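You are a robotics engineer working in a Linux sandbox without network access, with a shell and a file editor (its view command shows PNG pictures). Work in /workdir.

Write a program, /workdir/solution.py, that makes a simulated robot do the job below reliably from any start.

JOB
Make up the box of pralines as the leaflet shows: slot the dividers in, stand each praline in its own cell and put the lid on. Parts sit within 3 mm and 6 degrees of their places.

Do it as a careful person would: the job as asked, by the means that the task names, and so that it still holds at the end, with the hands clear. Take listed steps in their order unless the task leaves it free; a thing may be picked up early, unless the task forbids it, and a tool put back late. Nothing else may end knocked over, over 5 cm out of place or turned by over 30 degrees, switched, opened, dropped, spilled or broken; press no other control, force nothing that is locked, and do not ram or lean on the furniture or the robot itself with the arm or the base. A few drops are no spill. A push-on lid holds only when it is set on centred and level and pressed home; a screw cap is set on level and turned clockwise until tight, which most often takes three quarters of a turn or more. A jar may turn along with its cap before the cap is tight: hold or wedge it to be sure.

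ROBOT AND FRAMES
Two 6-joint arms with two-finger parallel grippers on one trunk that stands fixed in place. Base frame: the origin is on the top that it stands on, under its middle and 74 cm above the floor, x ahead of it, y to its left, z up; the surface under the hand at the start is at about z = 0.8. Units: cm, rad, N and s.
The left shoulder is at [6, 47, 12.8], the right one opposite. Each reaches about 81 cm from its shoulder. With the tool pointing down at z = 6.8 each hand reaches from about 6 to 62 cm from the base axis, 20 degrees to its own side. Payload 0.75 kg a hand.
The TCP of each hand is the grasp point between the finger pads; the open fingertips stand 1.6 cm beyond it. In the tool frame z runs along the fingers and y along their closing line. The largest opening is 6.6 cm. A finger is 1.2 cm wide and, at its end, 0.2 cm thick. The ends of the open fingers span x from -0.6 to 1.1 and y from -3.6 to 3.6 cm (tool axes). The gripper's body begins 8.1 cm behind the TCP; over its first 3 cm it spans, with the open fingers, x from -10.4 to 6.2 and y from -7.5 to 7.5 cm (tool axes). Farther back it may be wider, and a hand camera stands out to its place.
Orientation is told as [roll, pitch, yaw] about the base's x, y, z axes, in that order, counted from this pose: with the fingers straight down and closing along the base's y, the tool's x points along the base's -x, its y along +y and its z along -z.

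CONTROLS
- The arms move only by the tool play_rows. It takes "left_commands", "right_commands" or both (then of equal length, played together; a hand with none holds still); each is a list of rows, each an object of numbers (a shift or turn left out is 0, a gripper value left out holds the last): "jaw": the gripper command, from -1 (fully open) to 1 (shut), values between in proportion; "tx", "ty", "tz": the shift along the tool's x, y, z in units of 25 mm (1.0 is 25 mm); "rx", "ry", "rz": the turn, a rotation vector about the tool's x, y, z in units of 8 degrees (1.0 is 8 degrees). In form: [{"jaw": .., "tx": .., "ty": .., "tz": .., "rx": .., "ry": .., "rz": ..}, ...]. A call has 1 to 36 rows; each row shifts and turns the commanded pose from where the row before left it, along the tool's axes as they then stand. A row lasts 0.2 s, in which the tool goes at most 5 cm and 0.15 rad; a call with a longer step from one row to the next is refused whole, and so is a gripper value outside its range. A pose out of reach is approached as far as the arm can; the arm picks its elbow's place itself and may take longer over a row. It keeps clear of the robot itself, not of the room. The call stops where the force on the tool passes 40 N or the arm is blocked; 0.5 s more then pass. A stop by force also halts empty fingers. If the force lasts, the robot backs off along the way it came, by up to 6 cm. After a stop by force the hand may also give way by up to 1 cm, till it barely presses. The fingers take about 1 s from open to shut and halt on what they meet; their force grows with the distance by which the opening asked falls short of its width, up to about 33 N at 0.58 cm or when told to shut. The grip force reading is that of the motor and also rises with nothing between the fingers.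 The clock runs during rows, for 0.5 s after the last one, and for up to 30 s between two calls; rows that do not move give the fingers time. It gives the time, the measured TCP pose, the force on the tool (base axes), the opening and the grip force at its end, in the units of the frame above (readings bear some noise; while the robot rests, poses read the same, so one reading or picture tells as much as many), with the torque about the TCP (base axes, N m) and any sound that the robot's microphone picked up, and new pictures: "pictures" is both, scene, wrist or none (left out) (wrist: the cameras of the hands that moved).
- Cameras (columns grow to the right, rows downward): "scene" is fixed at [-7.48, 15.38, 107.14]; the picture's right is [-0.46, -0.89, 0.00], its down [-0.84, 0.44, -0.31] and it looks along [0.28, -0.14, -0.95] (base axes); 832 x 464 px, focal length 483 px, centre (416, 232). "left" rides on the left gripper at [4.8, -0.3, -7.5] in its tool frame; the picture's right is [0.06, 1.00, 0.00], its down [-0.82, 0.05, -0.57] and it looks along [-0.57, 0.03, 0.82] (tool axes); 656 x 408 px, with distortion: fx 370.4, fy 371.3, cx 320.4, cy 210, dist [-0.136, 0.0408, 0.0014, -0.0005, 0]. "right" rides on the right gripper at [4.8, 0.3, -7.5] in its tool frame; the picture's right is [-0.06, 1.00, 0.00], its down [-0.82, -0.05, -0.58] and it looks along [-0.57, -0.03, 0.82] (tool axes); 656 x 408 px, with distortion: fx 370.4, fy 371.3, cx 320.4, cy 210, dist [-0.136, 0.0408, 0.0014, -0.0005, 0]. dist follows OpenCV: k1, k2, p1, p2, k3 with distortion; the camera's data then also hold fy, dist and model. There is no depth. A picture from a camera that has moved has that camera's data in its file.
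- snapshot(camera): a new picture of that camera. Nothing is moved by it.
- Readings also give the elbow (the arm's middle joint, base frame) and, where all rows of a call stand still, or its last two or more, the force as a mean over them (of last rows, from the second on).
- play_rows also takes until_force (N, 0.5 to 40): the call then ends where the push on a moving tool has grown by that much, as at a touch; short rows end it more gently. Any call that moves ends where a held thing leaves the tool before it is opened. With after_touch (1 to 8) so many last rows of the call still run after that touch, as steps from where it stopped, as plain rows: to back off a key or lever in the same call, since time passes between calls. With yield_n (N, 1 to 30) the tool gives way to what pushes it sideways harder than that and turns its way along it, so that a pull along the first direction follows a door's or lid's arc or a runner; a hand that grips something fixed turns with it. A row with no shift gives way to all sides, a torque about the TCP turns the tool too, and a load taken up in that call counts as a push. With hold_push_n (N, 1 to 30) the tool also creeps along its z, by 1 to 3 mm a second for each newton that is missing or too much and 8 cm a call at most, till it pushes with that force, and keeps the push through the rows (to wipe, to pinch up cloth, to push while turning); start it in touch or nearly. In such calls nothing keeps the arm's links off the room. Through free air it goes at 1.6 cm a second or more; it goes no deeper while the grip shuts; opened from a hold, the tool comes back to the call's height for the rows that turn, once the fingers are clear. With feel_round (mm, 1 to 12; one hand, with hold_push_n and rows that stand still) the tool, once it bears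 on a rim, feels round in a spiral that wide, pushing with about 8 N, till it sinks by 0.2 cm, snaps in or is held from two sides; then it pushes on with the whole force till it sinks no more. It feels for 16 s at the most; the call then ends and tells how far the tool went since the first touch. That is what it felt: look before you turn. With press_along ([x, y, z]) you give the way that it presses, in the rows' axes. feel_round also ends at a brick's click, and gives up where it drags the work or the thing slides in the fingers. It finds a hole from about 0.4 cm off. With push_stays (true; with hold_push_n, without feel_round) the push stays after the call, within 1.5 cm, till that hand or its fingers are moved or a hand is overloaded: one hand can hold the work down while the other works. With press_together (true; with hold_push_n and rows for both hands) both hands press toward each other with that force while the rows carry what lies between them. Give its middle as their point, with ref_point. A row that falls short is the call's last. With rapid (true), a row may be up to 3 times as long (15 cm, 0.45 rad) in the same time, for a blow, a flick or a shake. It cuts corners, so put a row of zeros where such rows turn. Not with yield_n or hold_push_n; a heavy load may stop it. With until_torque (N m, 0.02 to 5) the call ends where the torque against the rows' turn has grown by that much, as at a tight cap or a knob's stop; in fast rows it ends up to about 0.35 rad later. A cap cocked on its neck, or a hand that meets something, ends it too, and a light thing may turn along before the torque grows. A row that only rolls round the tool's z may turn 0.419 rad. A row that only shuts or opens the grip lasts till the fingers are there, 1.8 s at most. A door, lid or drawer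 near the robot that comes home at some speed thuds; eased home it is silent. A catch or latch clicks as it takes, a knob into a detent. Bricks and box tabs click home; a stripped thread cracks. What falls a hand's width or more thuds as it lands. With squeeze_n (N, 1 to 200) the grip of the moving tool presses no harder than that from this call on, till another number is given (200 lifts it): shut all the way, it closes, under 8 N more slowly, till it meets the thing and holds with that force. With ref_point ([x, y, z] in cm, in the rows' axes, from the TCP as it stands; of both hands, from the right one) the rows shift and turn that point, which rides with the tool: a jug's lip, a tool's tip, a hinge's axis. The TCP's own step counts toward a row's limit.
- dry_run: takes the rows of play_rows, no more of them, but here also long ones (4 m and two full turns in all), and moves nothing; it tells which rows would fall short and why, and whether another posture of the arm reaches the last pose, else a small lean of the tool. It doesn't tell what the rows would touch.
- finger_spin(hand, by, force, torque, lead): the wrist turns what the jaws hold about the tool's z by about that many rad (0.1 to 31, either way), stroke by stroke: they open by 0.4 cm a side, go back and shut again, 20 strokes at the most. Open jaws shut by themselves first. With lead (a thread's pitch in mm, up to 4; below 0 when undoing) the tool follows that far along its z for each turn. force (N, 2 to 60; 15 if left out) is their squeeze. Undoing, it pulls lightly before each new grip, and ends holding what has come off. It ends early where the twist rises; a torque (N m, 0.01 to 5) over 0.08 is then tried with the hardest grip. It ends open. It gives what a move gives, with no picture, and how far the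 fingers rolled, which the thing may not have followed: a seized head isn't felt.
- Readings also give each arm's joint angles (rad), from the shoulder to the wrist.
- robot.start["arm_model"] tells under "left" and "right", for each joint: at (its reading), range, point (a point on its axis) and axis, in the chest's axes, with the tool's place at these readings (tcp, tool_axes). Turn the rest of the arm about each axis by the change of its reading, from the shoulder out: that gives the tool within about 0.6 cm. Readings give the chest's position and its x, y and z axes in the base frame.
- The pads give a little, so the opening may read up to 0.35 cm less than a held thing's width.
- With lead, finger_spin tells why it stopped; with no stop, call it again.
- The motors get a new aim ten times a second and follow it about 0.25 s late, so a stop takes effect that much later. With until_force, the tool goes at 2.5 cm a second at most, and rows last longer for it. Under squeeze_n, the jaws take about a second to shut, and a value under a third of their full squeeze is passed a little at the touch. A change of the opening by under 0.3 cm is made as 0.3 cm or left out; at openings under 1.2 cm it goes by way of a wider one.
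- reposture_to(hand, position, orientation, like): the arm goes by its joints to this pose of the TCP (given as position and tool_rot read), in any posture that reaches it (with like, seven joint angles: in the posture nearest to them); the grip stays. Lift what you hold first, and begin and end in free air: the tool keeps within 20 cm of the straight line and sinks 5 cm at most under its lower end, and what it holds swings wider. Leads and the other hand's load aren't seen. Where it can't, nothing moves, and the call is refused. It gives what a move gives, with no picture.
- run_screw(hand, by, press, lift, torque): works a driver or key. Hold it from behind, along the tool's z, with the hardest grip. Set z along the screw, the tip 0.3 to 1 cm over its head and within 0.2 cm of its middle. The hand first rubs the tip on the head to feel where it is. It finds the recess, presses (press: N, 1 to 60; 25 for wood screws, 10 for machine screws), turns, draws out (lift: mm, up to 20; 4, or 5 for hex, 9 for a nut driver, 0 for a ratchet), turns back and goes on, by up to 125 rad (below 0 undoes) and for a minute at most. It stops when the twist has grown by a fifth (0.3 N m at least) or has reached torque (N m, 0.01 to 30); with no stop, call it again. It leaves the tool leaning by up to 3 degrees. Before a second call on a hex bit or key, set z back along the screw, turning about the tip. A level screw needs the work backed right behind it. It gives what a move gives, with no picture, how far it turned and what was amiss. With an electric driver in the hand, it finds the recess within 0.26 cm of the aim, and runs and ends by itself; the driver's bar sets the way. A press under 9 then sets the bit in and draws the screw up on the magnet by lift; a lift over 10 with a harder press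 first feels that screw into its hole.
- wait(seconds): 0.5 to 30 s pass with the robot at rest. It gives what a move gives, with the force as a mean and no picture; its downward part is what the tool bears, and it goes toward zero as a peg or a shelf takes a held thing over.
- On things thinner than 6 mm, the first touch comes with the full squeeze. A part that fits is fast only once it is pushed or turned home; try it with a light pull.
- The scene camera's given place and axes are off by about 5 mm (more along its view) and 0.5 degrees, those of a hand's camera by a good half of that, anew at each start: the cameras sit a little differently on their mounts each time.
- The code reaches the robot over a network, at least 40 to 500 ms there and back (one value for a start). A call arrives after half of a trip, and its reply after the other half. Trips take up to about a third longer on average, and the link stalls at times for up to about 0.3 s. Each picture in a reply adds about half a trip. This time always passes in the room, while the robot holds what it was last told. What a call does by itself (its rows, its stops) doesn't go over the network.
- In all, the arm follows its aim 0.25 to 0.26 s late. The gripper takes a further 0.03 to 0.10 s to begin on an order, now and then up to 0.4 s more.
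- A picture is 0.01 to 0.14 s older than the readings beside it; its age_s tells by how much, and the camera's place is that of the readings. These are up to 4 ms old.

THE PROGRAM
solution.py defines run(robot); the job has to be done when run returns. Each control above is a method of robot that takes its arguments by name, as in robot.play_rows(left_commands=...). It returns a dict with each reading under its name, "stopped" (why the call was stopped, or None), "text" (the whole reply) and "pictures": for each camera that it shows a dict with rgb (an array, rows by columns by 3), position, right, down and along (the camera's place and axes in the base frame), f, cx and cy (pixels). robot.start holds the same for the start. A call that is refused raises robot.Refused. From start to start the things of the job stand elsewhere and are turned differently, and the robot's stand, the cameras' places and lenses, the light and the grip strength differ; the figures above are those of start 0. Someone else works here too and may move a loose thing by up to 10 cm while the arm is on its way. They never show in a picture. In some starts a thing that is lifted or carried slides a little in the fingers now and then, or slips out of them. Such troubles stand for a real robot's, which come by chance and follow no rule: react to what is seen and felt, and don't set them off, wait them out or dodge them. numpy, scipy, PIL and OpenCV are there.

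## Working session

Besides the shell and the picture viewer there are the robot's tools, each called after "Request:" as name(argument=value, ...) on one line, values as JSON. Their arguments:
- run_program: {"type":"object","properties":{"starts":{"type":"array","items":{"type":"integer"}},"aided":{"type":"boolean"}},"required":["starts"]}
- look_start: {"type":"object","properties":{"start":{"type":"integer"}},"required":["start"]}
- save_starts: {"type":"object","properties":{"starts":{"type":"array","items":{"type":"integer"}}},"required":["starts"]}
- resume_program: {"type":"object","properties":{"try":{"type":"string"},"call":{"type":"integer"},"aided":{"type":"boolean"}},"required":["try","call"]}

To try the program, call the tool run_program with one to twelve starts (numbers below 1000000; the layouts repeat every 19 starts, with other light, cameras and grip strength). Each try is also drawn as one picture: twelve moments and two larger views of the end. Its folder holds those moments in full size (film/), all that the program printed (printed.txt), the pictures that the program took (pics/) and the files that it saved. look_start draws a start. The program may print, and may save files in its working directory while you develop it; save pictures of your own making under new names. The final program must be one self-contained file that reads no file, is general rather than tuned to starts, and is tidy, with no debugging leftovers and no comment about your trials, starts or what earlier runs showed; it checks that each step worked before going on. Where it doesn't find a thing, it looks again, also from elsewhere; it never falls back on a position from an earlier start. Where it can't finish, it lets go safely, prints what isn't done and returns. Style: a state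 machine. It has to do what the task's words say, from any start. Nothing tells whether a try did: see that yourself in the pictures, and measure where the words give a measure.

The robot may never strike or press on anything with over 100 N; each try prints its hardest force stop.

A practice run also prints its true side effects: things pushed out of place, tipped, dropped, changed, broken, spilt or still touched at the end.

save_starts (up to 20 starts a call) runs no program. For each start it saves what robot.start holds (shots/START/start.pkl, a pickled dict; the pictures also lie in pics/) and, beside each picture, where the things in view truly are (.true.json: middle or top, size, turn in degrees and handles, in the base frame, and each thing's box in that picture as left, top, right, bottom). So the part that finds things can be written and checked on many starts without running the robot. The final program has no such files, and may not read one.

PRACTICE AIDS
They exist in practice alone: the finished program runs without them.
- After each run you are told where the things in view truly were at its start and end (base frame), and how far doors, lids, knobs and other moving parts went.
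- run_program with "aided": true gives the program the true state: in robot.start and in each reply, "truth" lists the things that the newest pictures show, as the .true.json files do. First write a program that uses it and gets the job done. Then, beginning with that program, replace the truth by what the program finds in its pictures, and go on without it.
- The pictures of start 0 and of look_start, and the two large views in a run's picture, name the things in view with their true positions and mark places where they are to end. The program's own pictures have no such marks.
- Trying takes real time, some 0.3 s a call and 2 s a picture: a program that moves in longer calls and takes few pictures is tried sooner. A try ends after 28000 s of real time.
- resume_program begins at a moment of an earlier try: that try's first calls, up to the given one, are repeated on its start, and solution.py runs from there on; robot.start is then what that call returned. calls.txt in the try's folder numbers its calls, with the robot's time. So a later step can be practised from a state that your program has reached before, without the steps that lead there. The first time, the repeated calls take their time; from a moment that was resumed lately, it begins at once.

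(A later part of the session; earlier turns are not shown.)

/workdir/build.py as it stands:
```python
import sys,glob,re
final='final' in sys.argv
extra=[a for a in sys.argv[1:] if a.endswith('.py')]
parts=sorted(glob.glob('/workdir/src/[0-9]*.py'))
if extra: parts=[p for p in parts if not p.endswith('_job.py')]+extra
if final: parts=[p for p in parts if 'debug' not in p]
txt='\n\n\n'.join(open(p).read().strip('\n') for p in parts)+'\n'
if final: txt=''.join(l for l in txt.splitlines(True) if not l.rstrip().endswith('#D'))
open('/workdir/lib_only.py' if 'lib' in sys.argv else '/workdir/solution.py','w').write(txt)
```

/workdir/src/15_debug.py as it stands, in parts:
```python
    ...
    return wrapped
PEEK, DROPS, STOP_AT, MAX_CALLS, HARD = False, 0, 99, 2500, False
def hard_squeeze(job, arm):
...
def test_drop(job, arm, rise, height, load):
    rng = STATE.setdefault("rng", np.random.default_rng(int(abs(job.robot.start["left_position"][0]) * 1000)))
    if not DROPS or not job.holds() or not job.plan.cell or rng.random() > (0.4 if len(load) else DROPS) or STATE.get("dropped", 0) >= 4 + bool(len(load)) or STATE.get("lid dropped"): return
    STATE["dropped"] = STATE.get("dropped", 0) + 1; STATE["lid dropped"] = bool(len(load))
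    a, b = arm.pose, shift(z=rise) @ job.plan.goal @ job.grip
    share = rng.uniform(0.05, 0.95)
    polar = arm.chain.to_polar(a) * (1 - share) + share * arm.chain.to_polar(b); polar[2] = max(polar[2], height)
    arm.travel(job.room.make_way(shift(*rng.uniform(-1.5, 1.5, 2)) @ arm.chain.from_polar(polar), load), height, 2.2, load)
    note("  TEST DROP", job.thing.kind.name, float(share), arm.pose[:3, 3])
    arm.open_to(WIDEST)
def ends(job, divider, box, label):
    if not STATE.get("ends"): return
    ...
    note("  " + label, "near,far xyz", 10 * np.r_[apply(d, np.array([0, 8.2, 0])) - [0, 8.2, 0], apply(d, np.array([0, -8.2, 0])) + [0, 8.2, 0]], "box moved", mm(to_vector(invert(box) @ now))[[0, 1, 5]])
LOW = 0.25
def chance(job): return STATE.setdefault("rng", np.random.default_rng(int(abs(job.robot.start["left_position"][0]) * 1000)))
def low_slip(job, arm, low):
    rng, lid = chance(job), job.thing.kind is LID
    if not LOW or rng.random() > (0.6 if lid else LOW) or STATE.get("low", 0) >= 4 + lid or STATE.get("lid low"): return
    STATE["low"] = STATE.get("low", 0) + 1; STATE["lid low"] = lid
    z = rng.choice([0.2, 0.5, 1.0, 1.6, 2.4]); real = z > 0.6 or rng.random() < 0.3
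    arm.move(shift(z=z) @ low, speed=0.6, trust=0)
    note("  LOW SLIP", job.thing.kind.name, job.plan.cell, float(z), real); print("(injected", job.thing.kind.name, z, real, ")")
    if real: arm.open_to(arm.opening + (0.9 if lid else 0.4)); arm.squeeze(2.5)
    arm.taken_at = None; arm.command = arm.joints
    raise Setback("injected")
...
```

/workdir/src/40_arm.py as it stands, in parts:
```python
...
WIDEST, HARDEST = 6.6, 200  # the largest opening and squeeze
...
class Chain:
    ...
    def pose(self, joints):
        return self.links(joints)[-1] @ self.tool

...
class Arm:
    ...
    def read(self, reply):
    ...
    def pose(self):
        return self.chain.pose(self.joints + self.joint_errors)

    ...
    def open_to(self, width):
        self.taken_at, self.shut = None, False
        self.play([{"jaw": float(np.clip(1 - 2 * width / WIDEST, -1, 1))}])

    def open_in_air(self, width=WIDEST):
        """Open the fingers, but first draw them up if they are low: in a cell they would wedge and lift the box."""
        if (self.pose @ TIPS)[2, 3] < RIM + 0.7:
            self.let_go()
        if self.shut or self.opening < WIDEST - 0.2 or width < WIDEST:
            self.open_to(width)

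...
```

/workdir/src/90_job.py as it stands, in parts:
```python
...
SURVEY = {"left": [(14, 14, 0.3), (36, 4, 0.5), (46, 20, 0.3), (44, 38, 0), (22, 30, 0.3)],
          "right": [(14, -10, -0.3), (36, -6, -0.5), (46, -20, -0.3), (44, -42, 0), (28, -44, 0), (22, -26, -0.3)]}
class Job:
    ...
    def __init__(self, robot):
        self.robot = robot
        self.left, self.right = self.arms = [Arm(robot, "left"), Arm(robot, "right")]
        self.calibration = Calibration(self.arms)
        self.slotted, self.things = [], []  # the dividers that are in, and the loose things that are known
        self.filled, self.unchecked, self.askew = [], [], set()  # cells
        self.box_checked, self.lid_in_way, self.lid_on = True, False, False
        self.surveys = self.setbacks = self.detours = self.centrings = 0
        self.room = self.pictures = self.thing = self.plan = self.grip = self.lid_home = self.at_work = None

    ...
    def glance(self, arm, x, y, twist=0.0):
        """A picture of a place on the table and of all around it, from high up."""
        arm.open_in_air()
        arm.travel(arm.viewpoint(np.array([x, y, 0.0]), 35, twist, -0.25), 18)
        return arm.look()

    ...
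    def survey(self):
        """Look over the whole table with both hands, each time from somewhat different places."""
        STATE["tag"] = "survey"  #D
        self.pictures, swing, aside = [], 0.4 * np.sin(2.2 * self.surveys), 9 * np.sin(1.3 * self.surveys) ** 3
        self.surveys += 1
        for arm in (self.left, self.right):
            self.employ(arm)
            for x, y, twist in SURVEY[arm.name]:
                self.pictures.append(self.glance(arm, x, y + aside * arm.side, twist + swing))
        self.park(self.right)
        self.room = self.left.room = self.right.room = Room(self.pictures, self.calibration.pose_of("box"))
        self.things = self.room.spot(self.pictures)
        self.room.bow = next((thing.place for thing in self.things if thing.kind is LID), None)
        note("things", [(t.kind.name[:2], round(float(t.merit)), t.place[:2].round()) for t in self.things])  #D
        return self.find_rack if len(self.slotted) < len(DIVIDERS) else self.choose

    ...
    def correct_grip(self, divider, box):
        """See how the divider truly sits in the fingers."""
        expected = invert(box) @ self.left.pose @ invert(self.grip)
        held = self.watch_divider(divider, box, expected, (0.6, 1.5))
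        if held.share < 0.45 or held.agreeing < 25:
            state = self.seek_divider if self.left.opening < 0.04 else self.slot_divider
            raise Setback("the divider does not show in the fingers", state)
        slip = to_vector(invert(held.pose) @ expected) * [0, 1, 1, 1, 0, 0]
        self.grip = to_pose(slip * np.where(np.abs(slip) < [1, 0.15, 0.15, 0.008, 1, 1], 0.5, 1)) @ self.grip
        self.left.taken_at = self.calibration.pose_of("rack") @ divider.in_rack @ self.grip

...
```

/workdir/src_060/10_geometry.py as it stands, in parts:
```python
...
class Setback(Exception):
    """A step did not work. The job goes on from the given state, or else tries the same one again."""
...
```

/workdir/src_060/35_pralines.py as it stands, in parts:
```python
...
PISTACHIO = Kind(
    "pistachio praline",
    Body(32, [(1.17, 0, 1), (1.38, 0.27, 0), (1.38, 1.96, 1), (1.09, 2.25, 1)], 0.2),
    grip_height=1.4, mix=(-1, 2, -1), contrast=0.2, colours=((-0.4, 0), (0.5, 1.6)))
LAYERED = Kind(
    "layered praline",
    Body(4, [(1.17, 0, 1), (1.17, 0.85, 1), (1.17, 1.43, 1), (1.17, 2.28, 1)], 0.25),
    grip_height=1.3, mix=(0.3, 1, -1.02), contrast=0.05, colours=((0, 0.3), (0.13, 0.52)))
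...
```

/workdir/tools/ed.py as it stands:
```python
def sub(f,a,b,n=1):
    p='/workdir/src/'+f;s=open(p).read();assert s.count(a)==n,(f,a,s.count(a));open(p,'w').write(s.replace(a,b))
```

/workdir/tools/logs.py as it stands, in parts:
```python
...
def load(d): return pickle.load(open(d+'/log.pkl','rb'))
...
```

View /workdir/v/held.png

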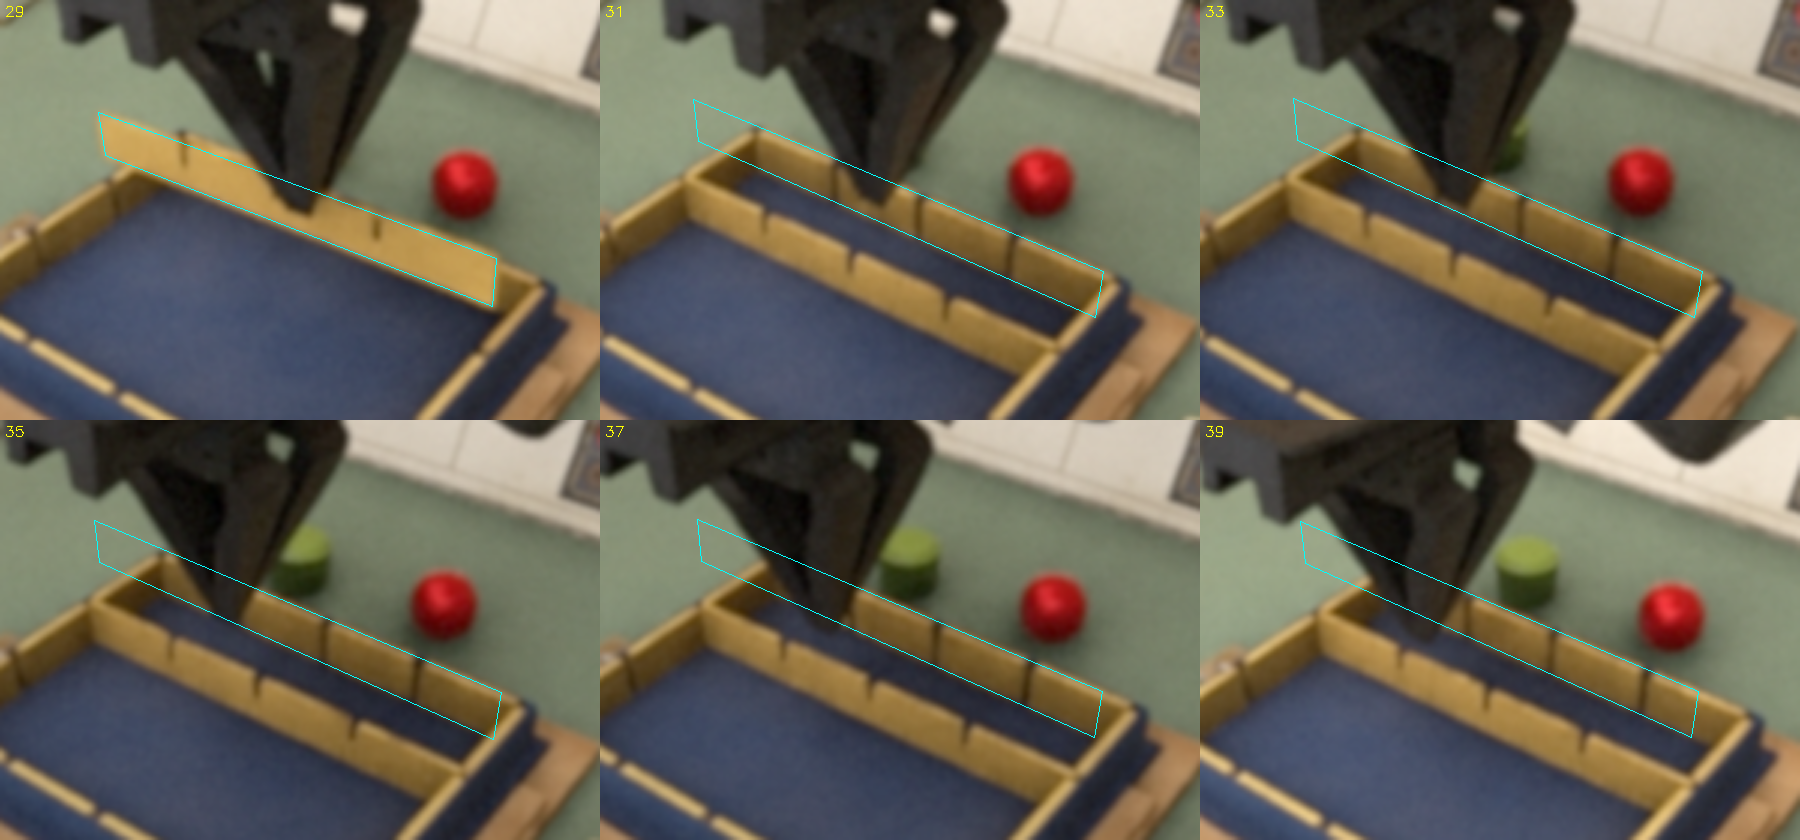

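```bash
cd /workdir && python - <<'E'
import glob,pickle,os,numpy as np,collections
np.set_printoptions(suppress=True,precision=2,linewidth=200)
c=collections.Counter()
for d in sorted(glob.glob('runs/0[3-9]*')):
    if not os.path.exists(d+'/log.pkl'): continue
    st,log=pickle.load(open(d+'/log.pkl','rb'))
    o=[log[i-1]['opening'] for i,l in enumerate(log) if 'tool' in l['extra'] and log[i-1]['cam']=='left' and log[i-1]['opening']<1]
    if '062' in d: print(d,o)
    else: c.update(o)
print(sorted(c.items()))
E
```

```text
runs/062_start114006 [0.09, 0.12, 0.12, 0.12, 0.12, 0.12, 0.12, 0.12, 0.12]
runs/062_start114017 [0.13, 0.13, 0.13, 0.13, 0.1, 0.0, 0.13, 0.13]
runs/062_start133004 [0.11, 0.0, 0.0, 0.0, 0.0, 0.0, 0.0, 0.0, 0.0, 0.0, 0.0, 0.0, 0.0, 0.0, 0.0]
runs/062_start133012 [0.13, 0.1, 0.13, 0.13, 0.13, 0.13, 0.13, 0.13]
[(0.07, 96), (0.08, 20), (0.09, 144), (0.1, 535), (0.11, 131), (0.12, 513), (0.13, 41), (0.14, 7)]
```

```bash
cd /workdir && python - <<'E'
exec(open('tools/ed.py').read())
J='90_job.py'
sub(J,'''        """See how the divider truly sits in the fingers."""
''','''        """Feel that the divider is in the fingers, and see how it truly sits there."""
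        if self.left.opening < 0.035:
            raise Setback("the divider is not in the fingers", self.seek_divider)
''')
sub(J,'''            state = self.seek_divider if self.left.opening < 0.04 else self.slot_divider
            raise Setback("the divider does not show in the fingers", state)
''','''            raise Setback("the divider does not show in the fingers")
''')
sub(J,'''        self.box_checked, self.lid_in_way, self.lid_on = True, False, False
''','''        self.lookouts = {arm: list(SURVEY[arm.name]) for arm in self.arms}  # where each hand looks in a survey
        self.box_checked, self.lid_in_way, self.lid_on = True, False, False
''')
sub(J,'in SURVEY[arm.name]:','in self.lookouts[arm]:')
sub(J,'''            arm.open_in_air()
            self.box_checked, self.lid_in_way''','''            arm.open_in_air()
            self.lookouts[arm].append((*arm.pose[:2, 3], 0))
            self.box_checked, self.lid_in_way''')
sub('15_debug.py','False, 0, 99, 2500, False','False, 0.12, 99, 2500, False')
sub('15_debug.py','LOW = 0.25','LOW = 0.15')
sub('15_debug.py','''    arm.open_to(WIDEST)
def ends''','''    print("(dropped", job.thing.kind.name, ")"); arm.open_to(WIDEST)
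def ends''')
sub('15_debug.py','rng.random() > (0.6 if lid else LOW)','rng.random() > (0.8 if lid else LOW * (3 if job.thing.kind in (PISTACHIO, LAYERED) else 0.5))')
E
python build.py final && python tools/lint.py; python build.py
```

```text
once: ['run']
undefined: set()
attrs never read: {'state'}
longest [119, 120, 120, 120, 120] 0
```

Request:
run_program(starts=[133004,133001,133005,133013], aided=true)

```text
start 133004: the program ran to its end; ended at 2705 s after 1028 calls; force stops 0; side effects: none; picture: runs/063_start133004/film.png
truly, at the start (base frame, cm): long divider middle [15.9, 31.0, 1.7], turned -90.0 degrees; long divider middle [18.7, 31.0, 1.7], turned -90.0 degrees; short divider middle [21.5, 31.0, 1.7], turned -90.0 degrees; short divider middle [24.3, 31.0, 1.7], turned -90.0 degrees; short divider middle [27.1, 31.0, 1.7], turned -90.0 degrees; dark praline middle [7.9, 9.6, 1.2], turned -117.0 degrees; dark praline middle [29.0, -15.0, 2.6], turned 153.0 degrees; dark praline middle [6.1, -11.7, 1.2], turned -50.0 degrees; dark praline middle [21.9, -18.4, 2.6], turned 150.0 degrees; cherry praline middle [43.8, -25.0, 1.3], turned -77.0 degrees; cherry praline middle [38.2, 3.3, 1.3], turned 161.0 degrees; cherry praline middle [23.9, -41.5, 1.3], turned 25.0 degrees; cherry praline middle [9.5, -18.7, 1.3], turned -147.0 degrees; pistachio praline middle [13.4, 2.9, 1.2], turned 33.0 degrees; pistachio praline middle [37.4, 10.0, 1.2], turned -142.0 degrees; layered praline middle [27.7, -9.1, 1.2], turned 113.0 degrees
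truly, at the end (base frame, cm): long divider middle [28.0, 5.0, 2.1], turned -90.0 degrees; long divider middle [24.0, 5.0, 2.1], turned -90.0 degrees; short divider middle [26.0, 1.0, 2.1], turned 0.0 degrees; short divider middle [26.0, 5.0, 2.1], turned 0.0 degrees; short divider middle [26.0, 9.0, 2.1], turned 0.0 degrees; dark praline middle [21.9, 11.0, 2.4], turned -120.0 degrees; dark praline middle [29.9, -0.9, 2.4], turned 148.0 degrees; dark praline middle [26.1, 3.0, 2.4], turned -37.0 degrees; dark praline middle [26.1, 7.0, 2.4], turned -154.0 degrees; cherry praline middle [22.0, -1.1, 2.5], turned -64.0 degrees; cherry praline middle [30.0, 11.0, 2.5], turned 161.0 degrees; cherry praline middle [26.0, 11.1, 2.5], turned -66.0 degrees; cherry praline middle [26.0, -1.0, 2.5], turned 168.0 degrees; pistachio praline middle [29.9, 3.1, 2.4], turned 75.0 degrees; pistachio praline middle [22.0, 6.9, 2.4], turned -159.0 degrees; layered praline middle [21.8, 2.9, 2.4], turned 91.0 degrees
Setback: injected divider
Setback: the divider is not in the fingers
(injected dark praline 0.5 False )
Setback: injected
Setback: the dark praline slipped out of the fingers
(dropped dark praline )
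Setback: the dark praline slipped out of the fingers
(injected dark praline 1.0 True )
Setback: injected
Setback: the dark praline slipped out of the fingers
(injected layered praline 0.2 False )
Setback: injected
Setback: the layered praline slipped out of the fingers
(dropped lid )
Setback: the lid slipped out of the fingers
(injected lid 0.5 False )
Setback: injected
Setback: the lid slipped out of the fingers
The box is made up.

start 133001: the program ran to its end; ended at 3284 s after 1177 calls; force stops 1, the hardest at 40 N; side effects: none; picture: runs/063_start133001/film.png
truly, at the start (base frame, cm): long divider middle [10.9, 26.0, 1.7], turned -90.0 degrees; long divider middle [13.7, 26.0, 1.7], turned -90.0 degrees; short divider middle [16.5, 26.0, 1.7], turned -90.0 degrees; short divider middle [19.3, 26.0, 1.7], turned -90.0 degrees; short divider middle [22.1, 26.0, 1.7], turned -90.0 degrees; dark praline middle [36.3, -1.3, 1.2], turned -9.0 degrees; dark praline middle [6.1, -9.8, 1.2], turned 120.0 degrees; dark praline middle [24.8, -22.0, 2.6], turned 162.0 degrees; dark praline middle [35.2, -40.3, 1.2], turned -82.0 degrees; cherry praline middle [17.0, -34.1, 2.7], turned -167.0 degrees; cherry praline middle [39.0, -7.0, 1.3], turned -176.0 degrees; cherry praline middle [9.2, -28.2, 1.3], turned -84.0 degrees; cherry praline middle [33.6, -17.7, 1.3], turned 120.0 degrees; pistachio praline middle [39.1, -23.4, 1.2], turned 131.0 degrees; pistachio praline middle [6.8, -16.7, 1.2], turned 10.0 degrees; layered praline middle [1.8, -23.1, 1.2], turned -84.0 degrees
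truly, at the end (base frame, cm): long divider middle [23.0, 0.0, 2.1], turned -90.0 degrees; long divider middle [19.0, 0.1, 2.1], turned -90.0 degrees; short divider middle [21.0, -3.9, 2.1], turned 0.0 degrees; short divider middle [21.0, 0.1, 2.1], turned 0.0 degrees; short divider middle [21.0, 4.0, 2.1], turned 0.0 degrees; dark praline middle [17.0, 6.1, 2.4], turned 2.0 degrees; dark praline middle [20.9, -2.0, 2.4], turned -150.0 degrees; dark praline middle [21.0, 2.2, 2.4], turned 166.0 degrees; dark praline middle [25.1, -6.0, 2.4], turned -51.0 degrees; cherry praline middle [21.0, 6.1, 2.5], turned -178.0 degrees; cherry praline middle [17.0, -5.9, 2.5], turned 83.0 degrees; cherry praline middle [25.0, 6.0, 2.5], turned -37.0 degrees; cherry praline middle [20.9, -5.9, 2.5], turned 149.0 degrees; pistachio praline middle [25.1, -2.0, 2.4], turned 158.0 degrees; pistachio praline middle [17.0, 2.2, 2.4], turned 122.0 degrees; layered praline middle [25.0, 2.0, 2.4], turned -91.0 degrees
Setback: the left arm was stopped: stopped in row 1 (left hand): the force on the tool passed its limit at 40 N (the readings are from after the stop); the commanded pose is now the measured one
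Setback: the divider does not show in the fingers
Setback: injected divider
Setback: the divider is not in the fingers
(dropped dark praline )
Setback: the dark praline slipped out of the fingers
(injected pistachio praline 1.6 True )
Setback: injected
Setback: the pistachio praline slipped out of the fingers
(injected pistachio praline 1.6 True )
Setback: injected
Setback: the pistachio praline slipped out of the fingers
(injected layered praline 1.0 True )
Setback: injected
Setback: the layered praline slipped out of the fingers
(injected layered praline 0.2 False )
Setback: injected
Setback: the layered praline slipped out of the fingers
Setback: the left arm was stopped: stopped in row 6 (left hand): the held thing left the tool; the commanded pose is now the measured one
Setback: the fingers do not hold the lid
(dropped lid )
Setback: the lid slipped out of the fingers
Setback: the lid has slid in the fingers
(injected lid 1.0 True )
Setback: injected
Setback: the lid slipped out of the fingers
The box is made up.

start 133005: the program ran to its end; ended at 2026 s after 887 calls; force stops 0; side effects: none; picture: runs/063_start133005/film.png
truly, at the start (base frame, cm): long divider middle [20.9, 21.0, 1.7], turned -90.0 degrees; long divider middle [23.7, 21.0, 1.7], turned -90.0 degrees; short divider middle [26.5, 21.0, 1.7], turned -90.0 degrees; short divider middle [29.3, 21.0, 1.7], turned -90.0 degrees; short divider middle [32.1, 21.0, 1.7], turned -90.0 degrees; dark praline middle [33.0, -33.9, 2.6], turned 144.0 degrees; dark praline middle [49.4, -21.5, 1.2], turned 129.0 degrees; dark praline middle [38.7, -50.4, 1.2], turned -10.0 degrees; dark praline middle [43.7, -24.3, 1.2], turned 51.0 degrees; cherry praline middle [45.7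, -43.5, 1.3], turned -121.0 degrees; cherry praline middle [26.3, -49.3, 1.3], turned 65.0 degrees; cherry praline middle [26.7, -28.8, 2.7], turned 169.0 degrees; cherry praline middle [34.1, -26.1, 2.7], turned 69.0 degrees; pistachio praline middle [18.1, -28.9, 1.2], turned -99.0 degrees; pistachio praline middle [50.3, -10.5, 1.2], turned 175.0 degrees; layered praline middle [32.7, -52.0, 1.2], turned 80.0 degrees
truly, at the end (base frame, cm): long divider middle [32.9, -5.1, 2.1], turned -90.0 degrees; long divider middle [29.0, -5.1, 2.1], turned -90.0 degrees; short divider middle [31.0, -9.0, 2.1], turned 0.0 degrees; short divider middle [30.9, -5.0, 2.1], turned 0.0 degrees; short divider middle [30.9, -1.1, 2.1], turned 0.0 degrees; dark praline middle [35.0, -11.0, 2.4], turned 169.0 degrees; dark praline middle [26.9, 1.1, 2.4], turned 164.0 degrees; dark praline middle [31.0, -3.1, 2.4], turned 45.0 degrees; dark praline middle [31.0, -7.0, 2.4], turned 79.0 degrees; cherry praline middle [30.9, 0.9, 2.5], turned -99.0 degrees; cherry praline middle [34.9, 1.0, 2.5], turned -175.0 degrees; cherry praline middle [27.0, -11.1, 2.5], turned 168.0 degrees; cherry praline middle [31.0, -11.0, 2.5], turned 84.0 degrees; pistachio praline middle [26.8, -2.9, 2.4], turned -86.0 degrees; pistachio praline middle [35.0, -7.0, 2.4], turned -143.0 degrees; layered praline middle [35.1, -3.1, 2.4], turned -180.0 degrees
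Setback: injected divider
Setback: the divider is not in the fingers
Setback: injected divider
Setback: the divider is not in the fingers
Setback: injected divider
Setback: the divider is not in the fingers
(dropped dark praline )
Setback: the dark praline slipped out of the fingers
(dropped cherry praline )
Setback: the cherry praline slipped out of the fingers
(dropped lid )
Setback: the lid slipped out of the fingers
The box is made up.

start 133013: the program ran to its end; ended at 2774 s after 1155 calls; force stops 0; side effects: none; picture: runs/063_start133013/film.png
truly, at the start (base frame, cm): long divider middle [20.9, 36.0, 1.7], turned -90.0 degrees; long divider middle [23.7, 36.0, 1.7], turned -90.0 degrees; short divider middle [26.5, 36.0, 1.7], turned -90.0 degrees; short divider middle [29.3, 36.0, 1.7], turned -90.0 degrees; short divider middle [32.1, 36.0, 1.7], turned -90.0 degrees; dark praline middle [47.3, -1.9, 1.2], turned -38.0 degrees; dark praline middle [48.7, -8.4, 1.2], turned 10.0 degrees; dark praline middle [24.5, -33.8, 1.2], turned -109.0 degrees; dark praline middle [18.6, -14.4, 1.2], turned -40.0 degrees; cherry praline middle [16.3, 18.2, 1.3], turned -86.0 degrees; cherry praline middle [49.4, 10.4, 1.3], turned -147.0 degrees; cherry praline middle [37.7, -14.6, 2.7], turned -137.0 degrees; cherry praline middle [43.4, -24.3, 1.3], turned -90.0 degrees; pistachio praline middle [18.9, -26.0, 1.2], turned -158.0 degrees; pistachio praline middle [16.9, -6.4, 1.2], turned 124.0 degrees; layered praline middle [26.3, -12.6, 2.6], turned -11.0 degrees
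truly, at the end (base frame, cm): long divider middle [33.1, 10.1, 2.1], turned -90.0 degrees; long divider middle [29.0, 10.1, 2.1], turned -90.0 degrees; short divider middle [31.1, 6.0, 2.1], turned 0.0 degrees; short divider middle [31.0, 10.1, 2.1], turned 0.0 degrees; short divider middle [31.0, 14.0, 2.1], turned 0.0 degrees; dark praline middle [31.0, 8.0, 2.4], turned -48.0 degrees; dark praline middle [31.1, 12.1, 2.4], turned 13.0 degrees; dark praline middle [27.2, 16.0, 2.4], turned -57.0 degrees; dark praline middle [35.1, 4.0, 2.4], turned -1.0 degrees; cherry praline middle [35.1, 16.0, 2.5], turned -71.0 degrees; cherry praline middle [31.2, 16.0, 2.5], turned 168.0 degrees; cherry praline middle [27.0, 4.0, 2.5], turned -140.0 degrees; cherry praline middle [31.1, 4.0, 2.5], turned -48.0 degrees; pistachio praline middle [35.0, 8.1, 2.4], turned -130.0 degrees; pistachio praline middle [27.1, 12.1, 2.4], turned 151.0 degrees; layered praline middle [35.0, 12.0, 2.4], turned -90.0 degrees
Setback: injected divider
Setback: the divider is not in the fingers
(injected dark praline 0.5 False )
Setback: injected
Setback: the dark praline slipped out of the fingers
(dropped dark praline )
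Setback: the dark praline slipped out of the fingers
(injected dark praline 1.0 True )
Setback: injected
Setback: the dark praline slipped out of the fingers
(injected layered praline 0.2 False )
Setback: injected
Setback: the layered praline slipped out of the fingers
(injected layered praline 0.5 False )
Setback: injected
Setback: the layered praline slipped out of the fingers
(injected lid 0.5 False )
Setback: injected
Setback: the lid slipped out of the fingers
The box is made up.
```

```bash
cd /workdir && python build.py final && python tools/lint.py && cp solution.py solution_064.py && rm -rf src_064 && cp -r src src_064 && wc -l solution.py && ls src
```

```text
once: ['run']
undefined: set()
attrs never read: {'state'}
longest [119, 120, 120, 120, 120] 0
2083 solution.py
10_geometry.py
15_debug.py
20_picture.py
30_shapes.py
35_pralines.py
40_arm.py
50_calibration.py
60_room.py
70_planning.py
90_job.py
```

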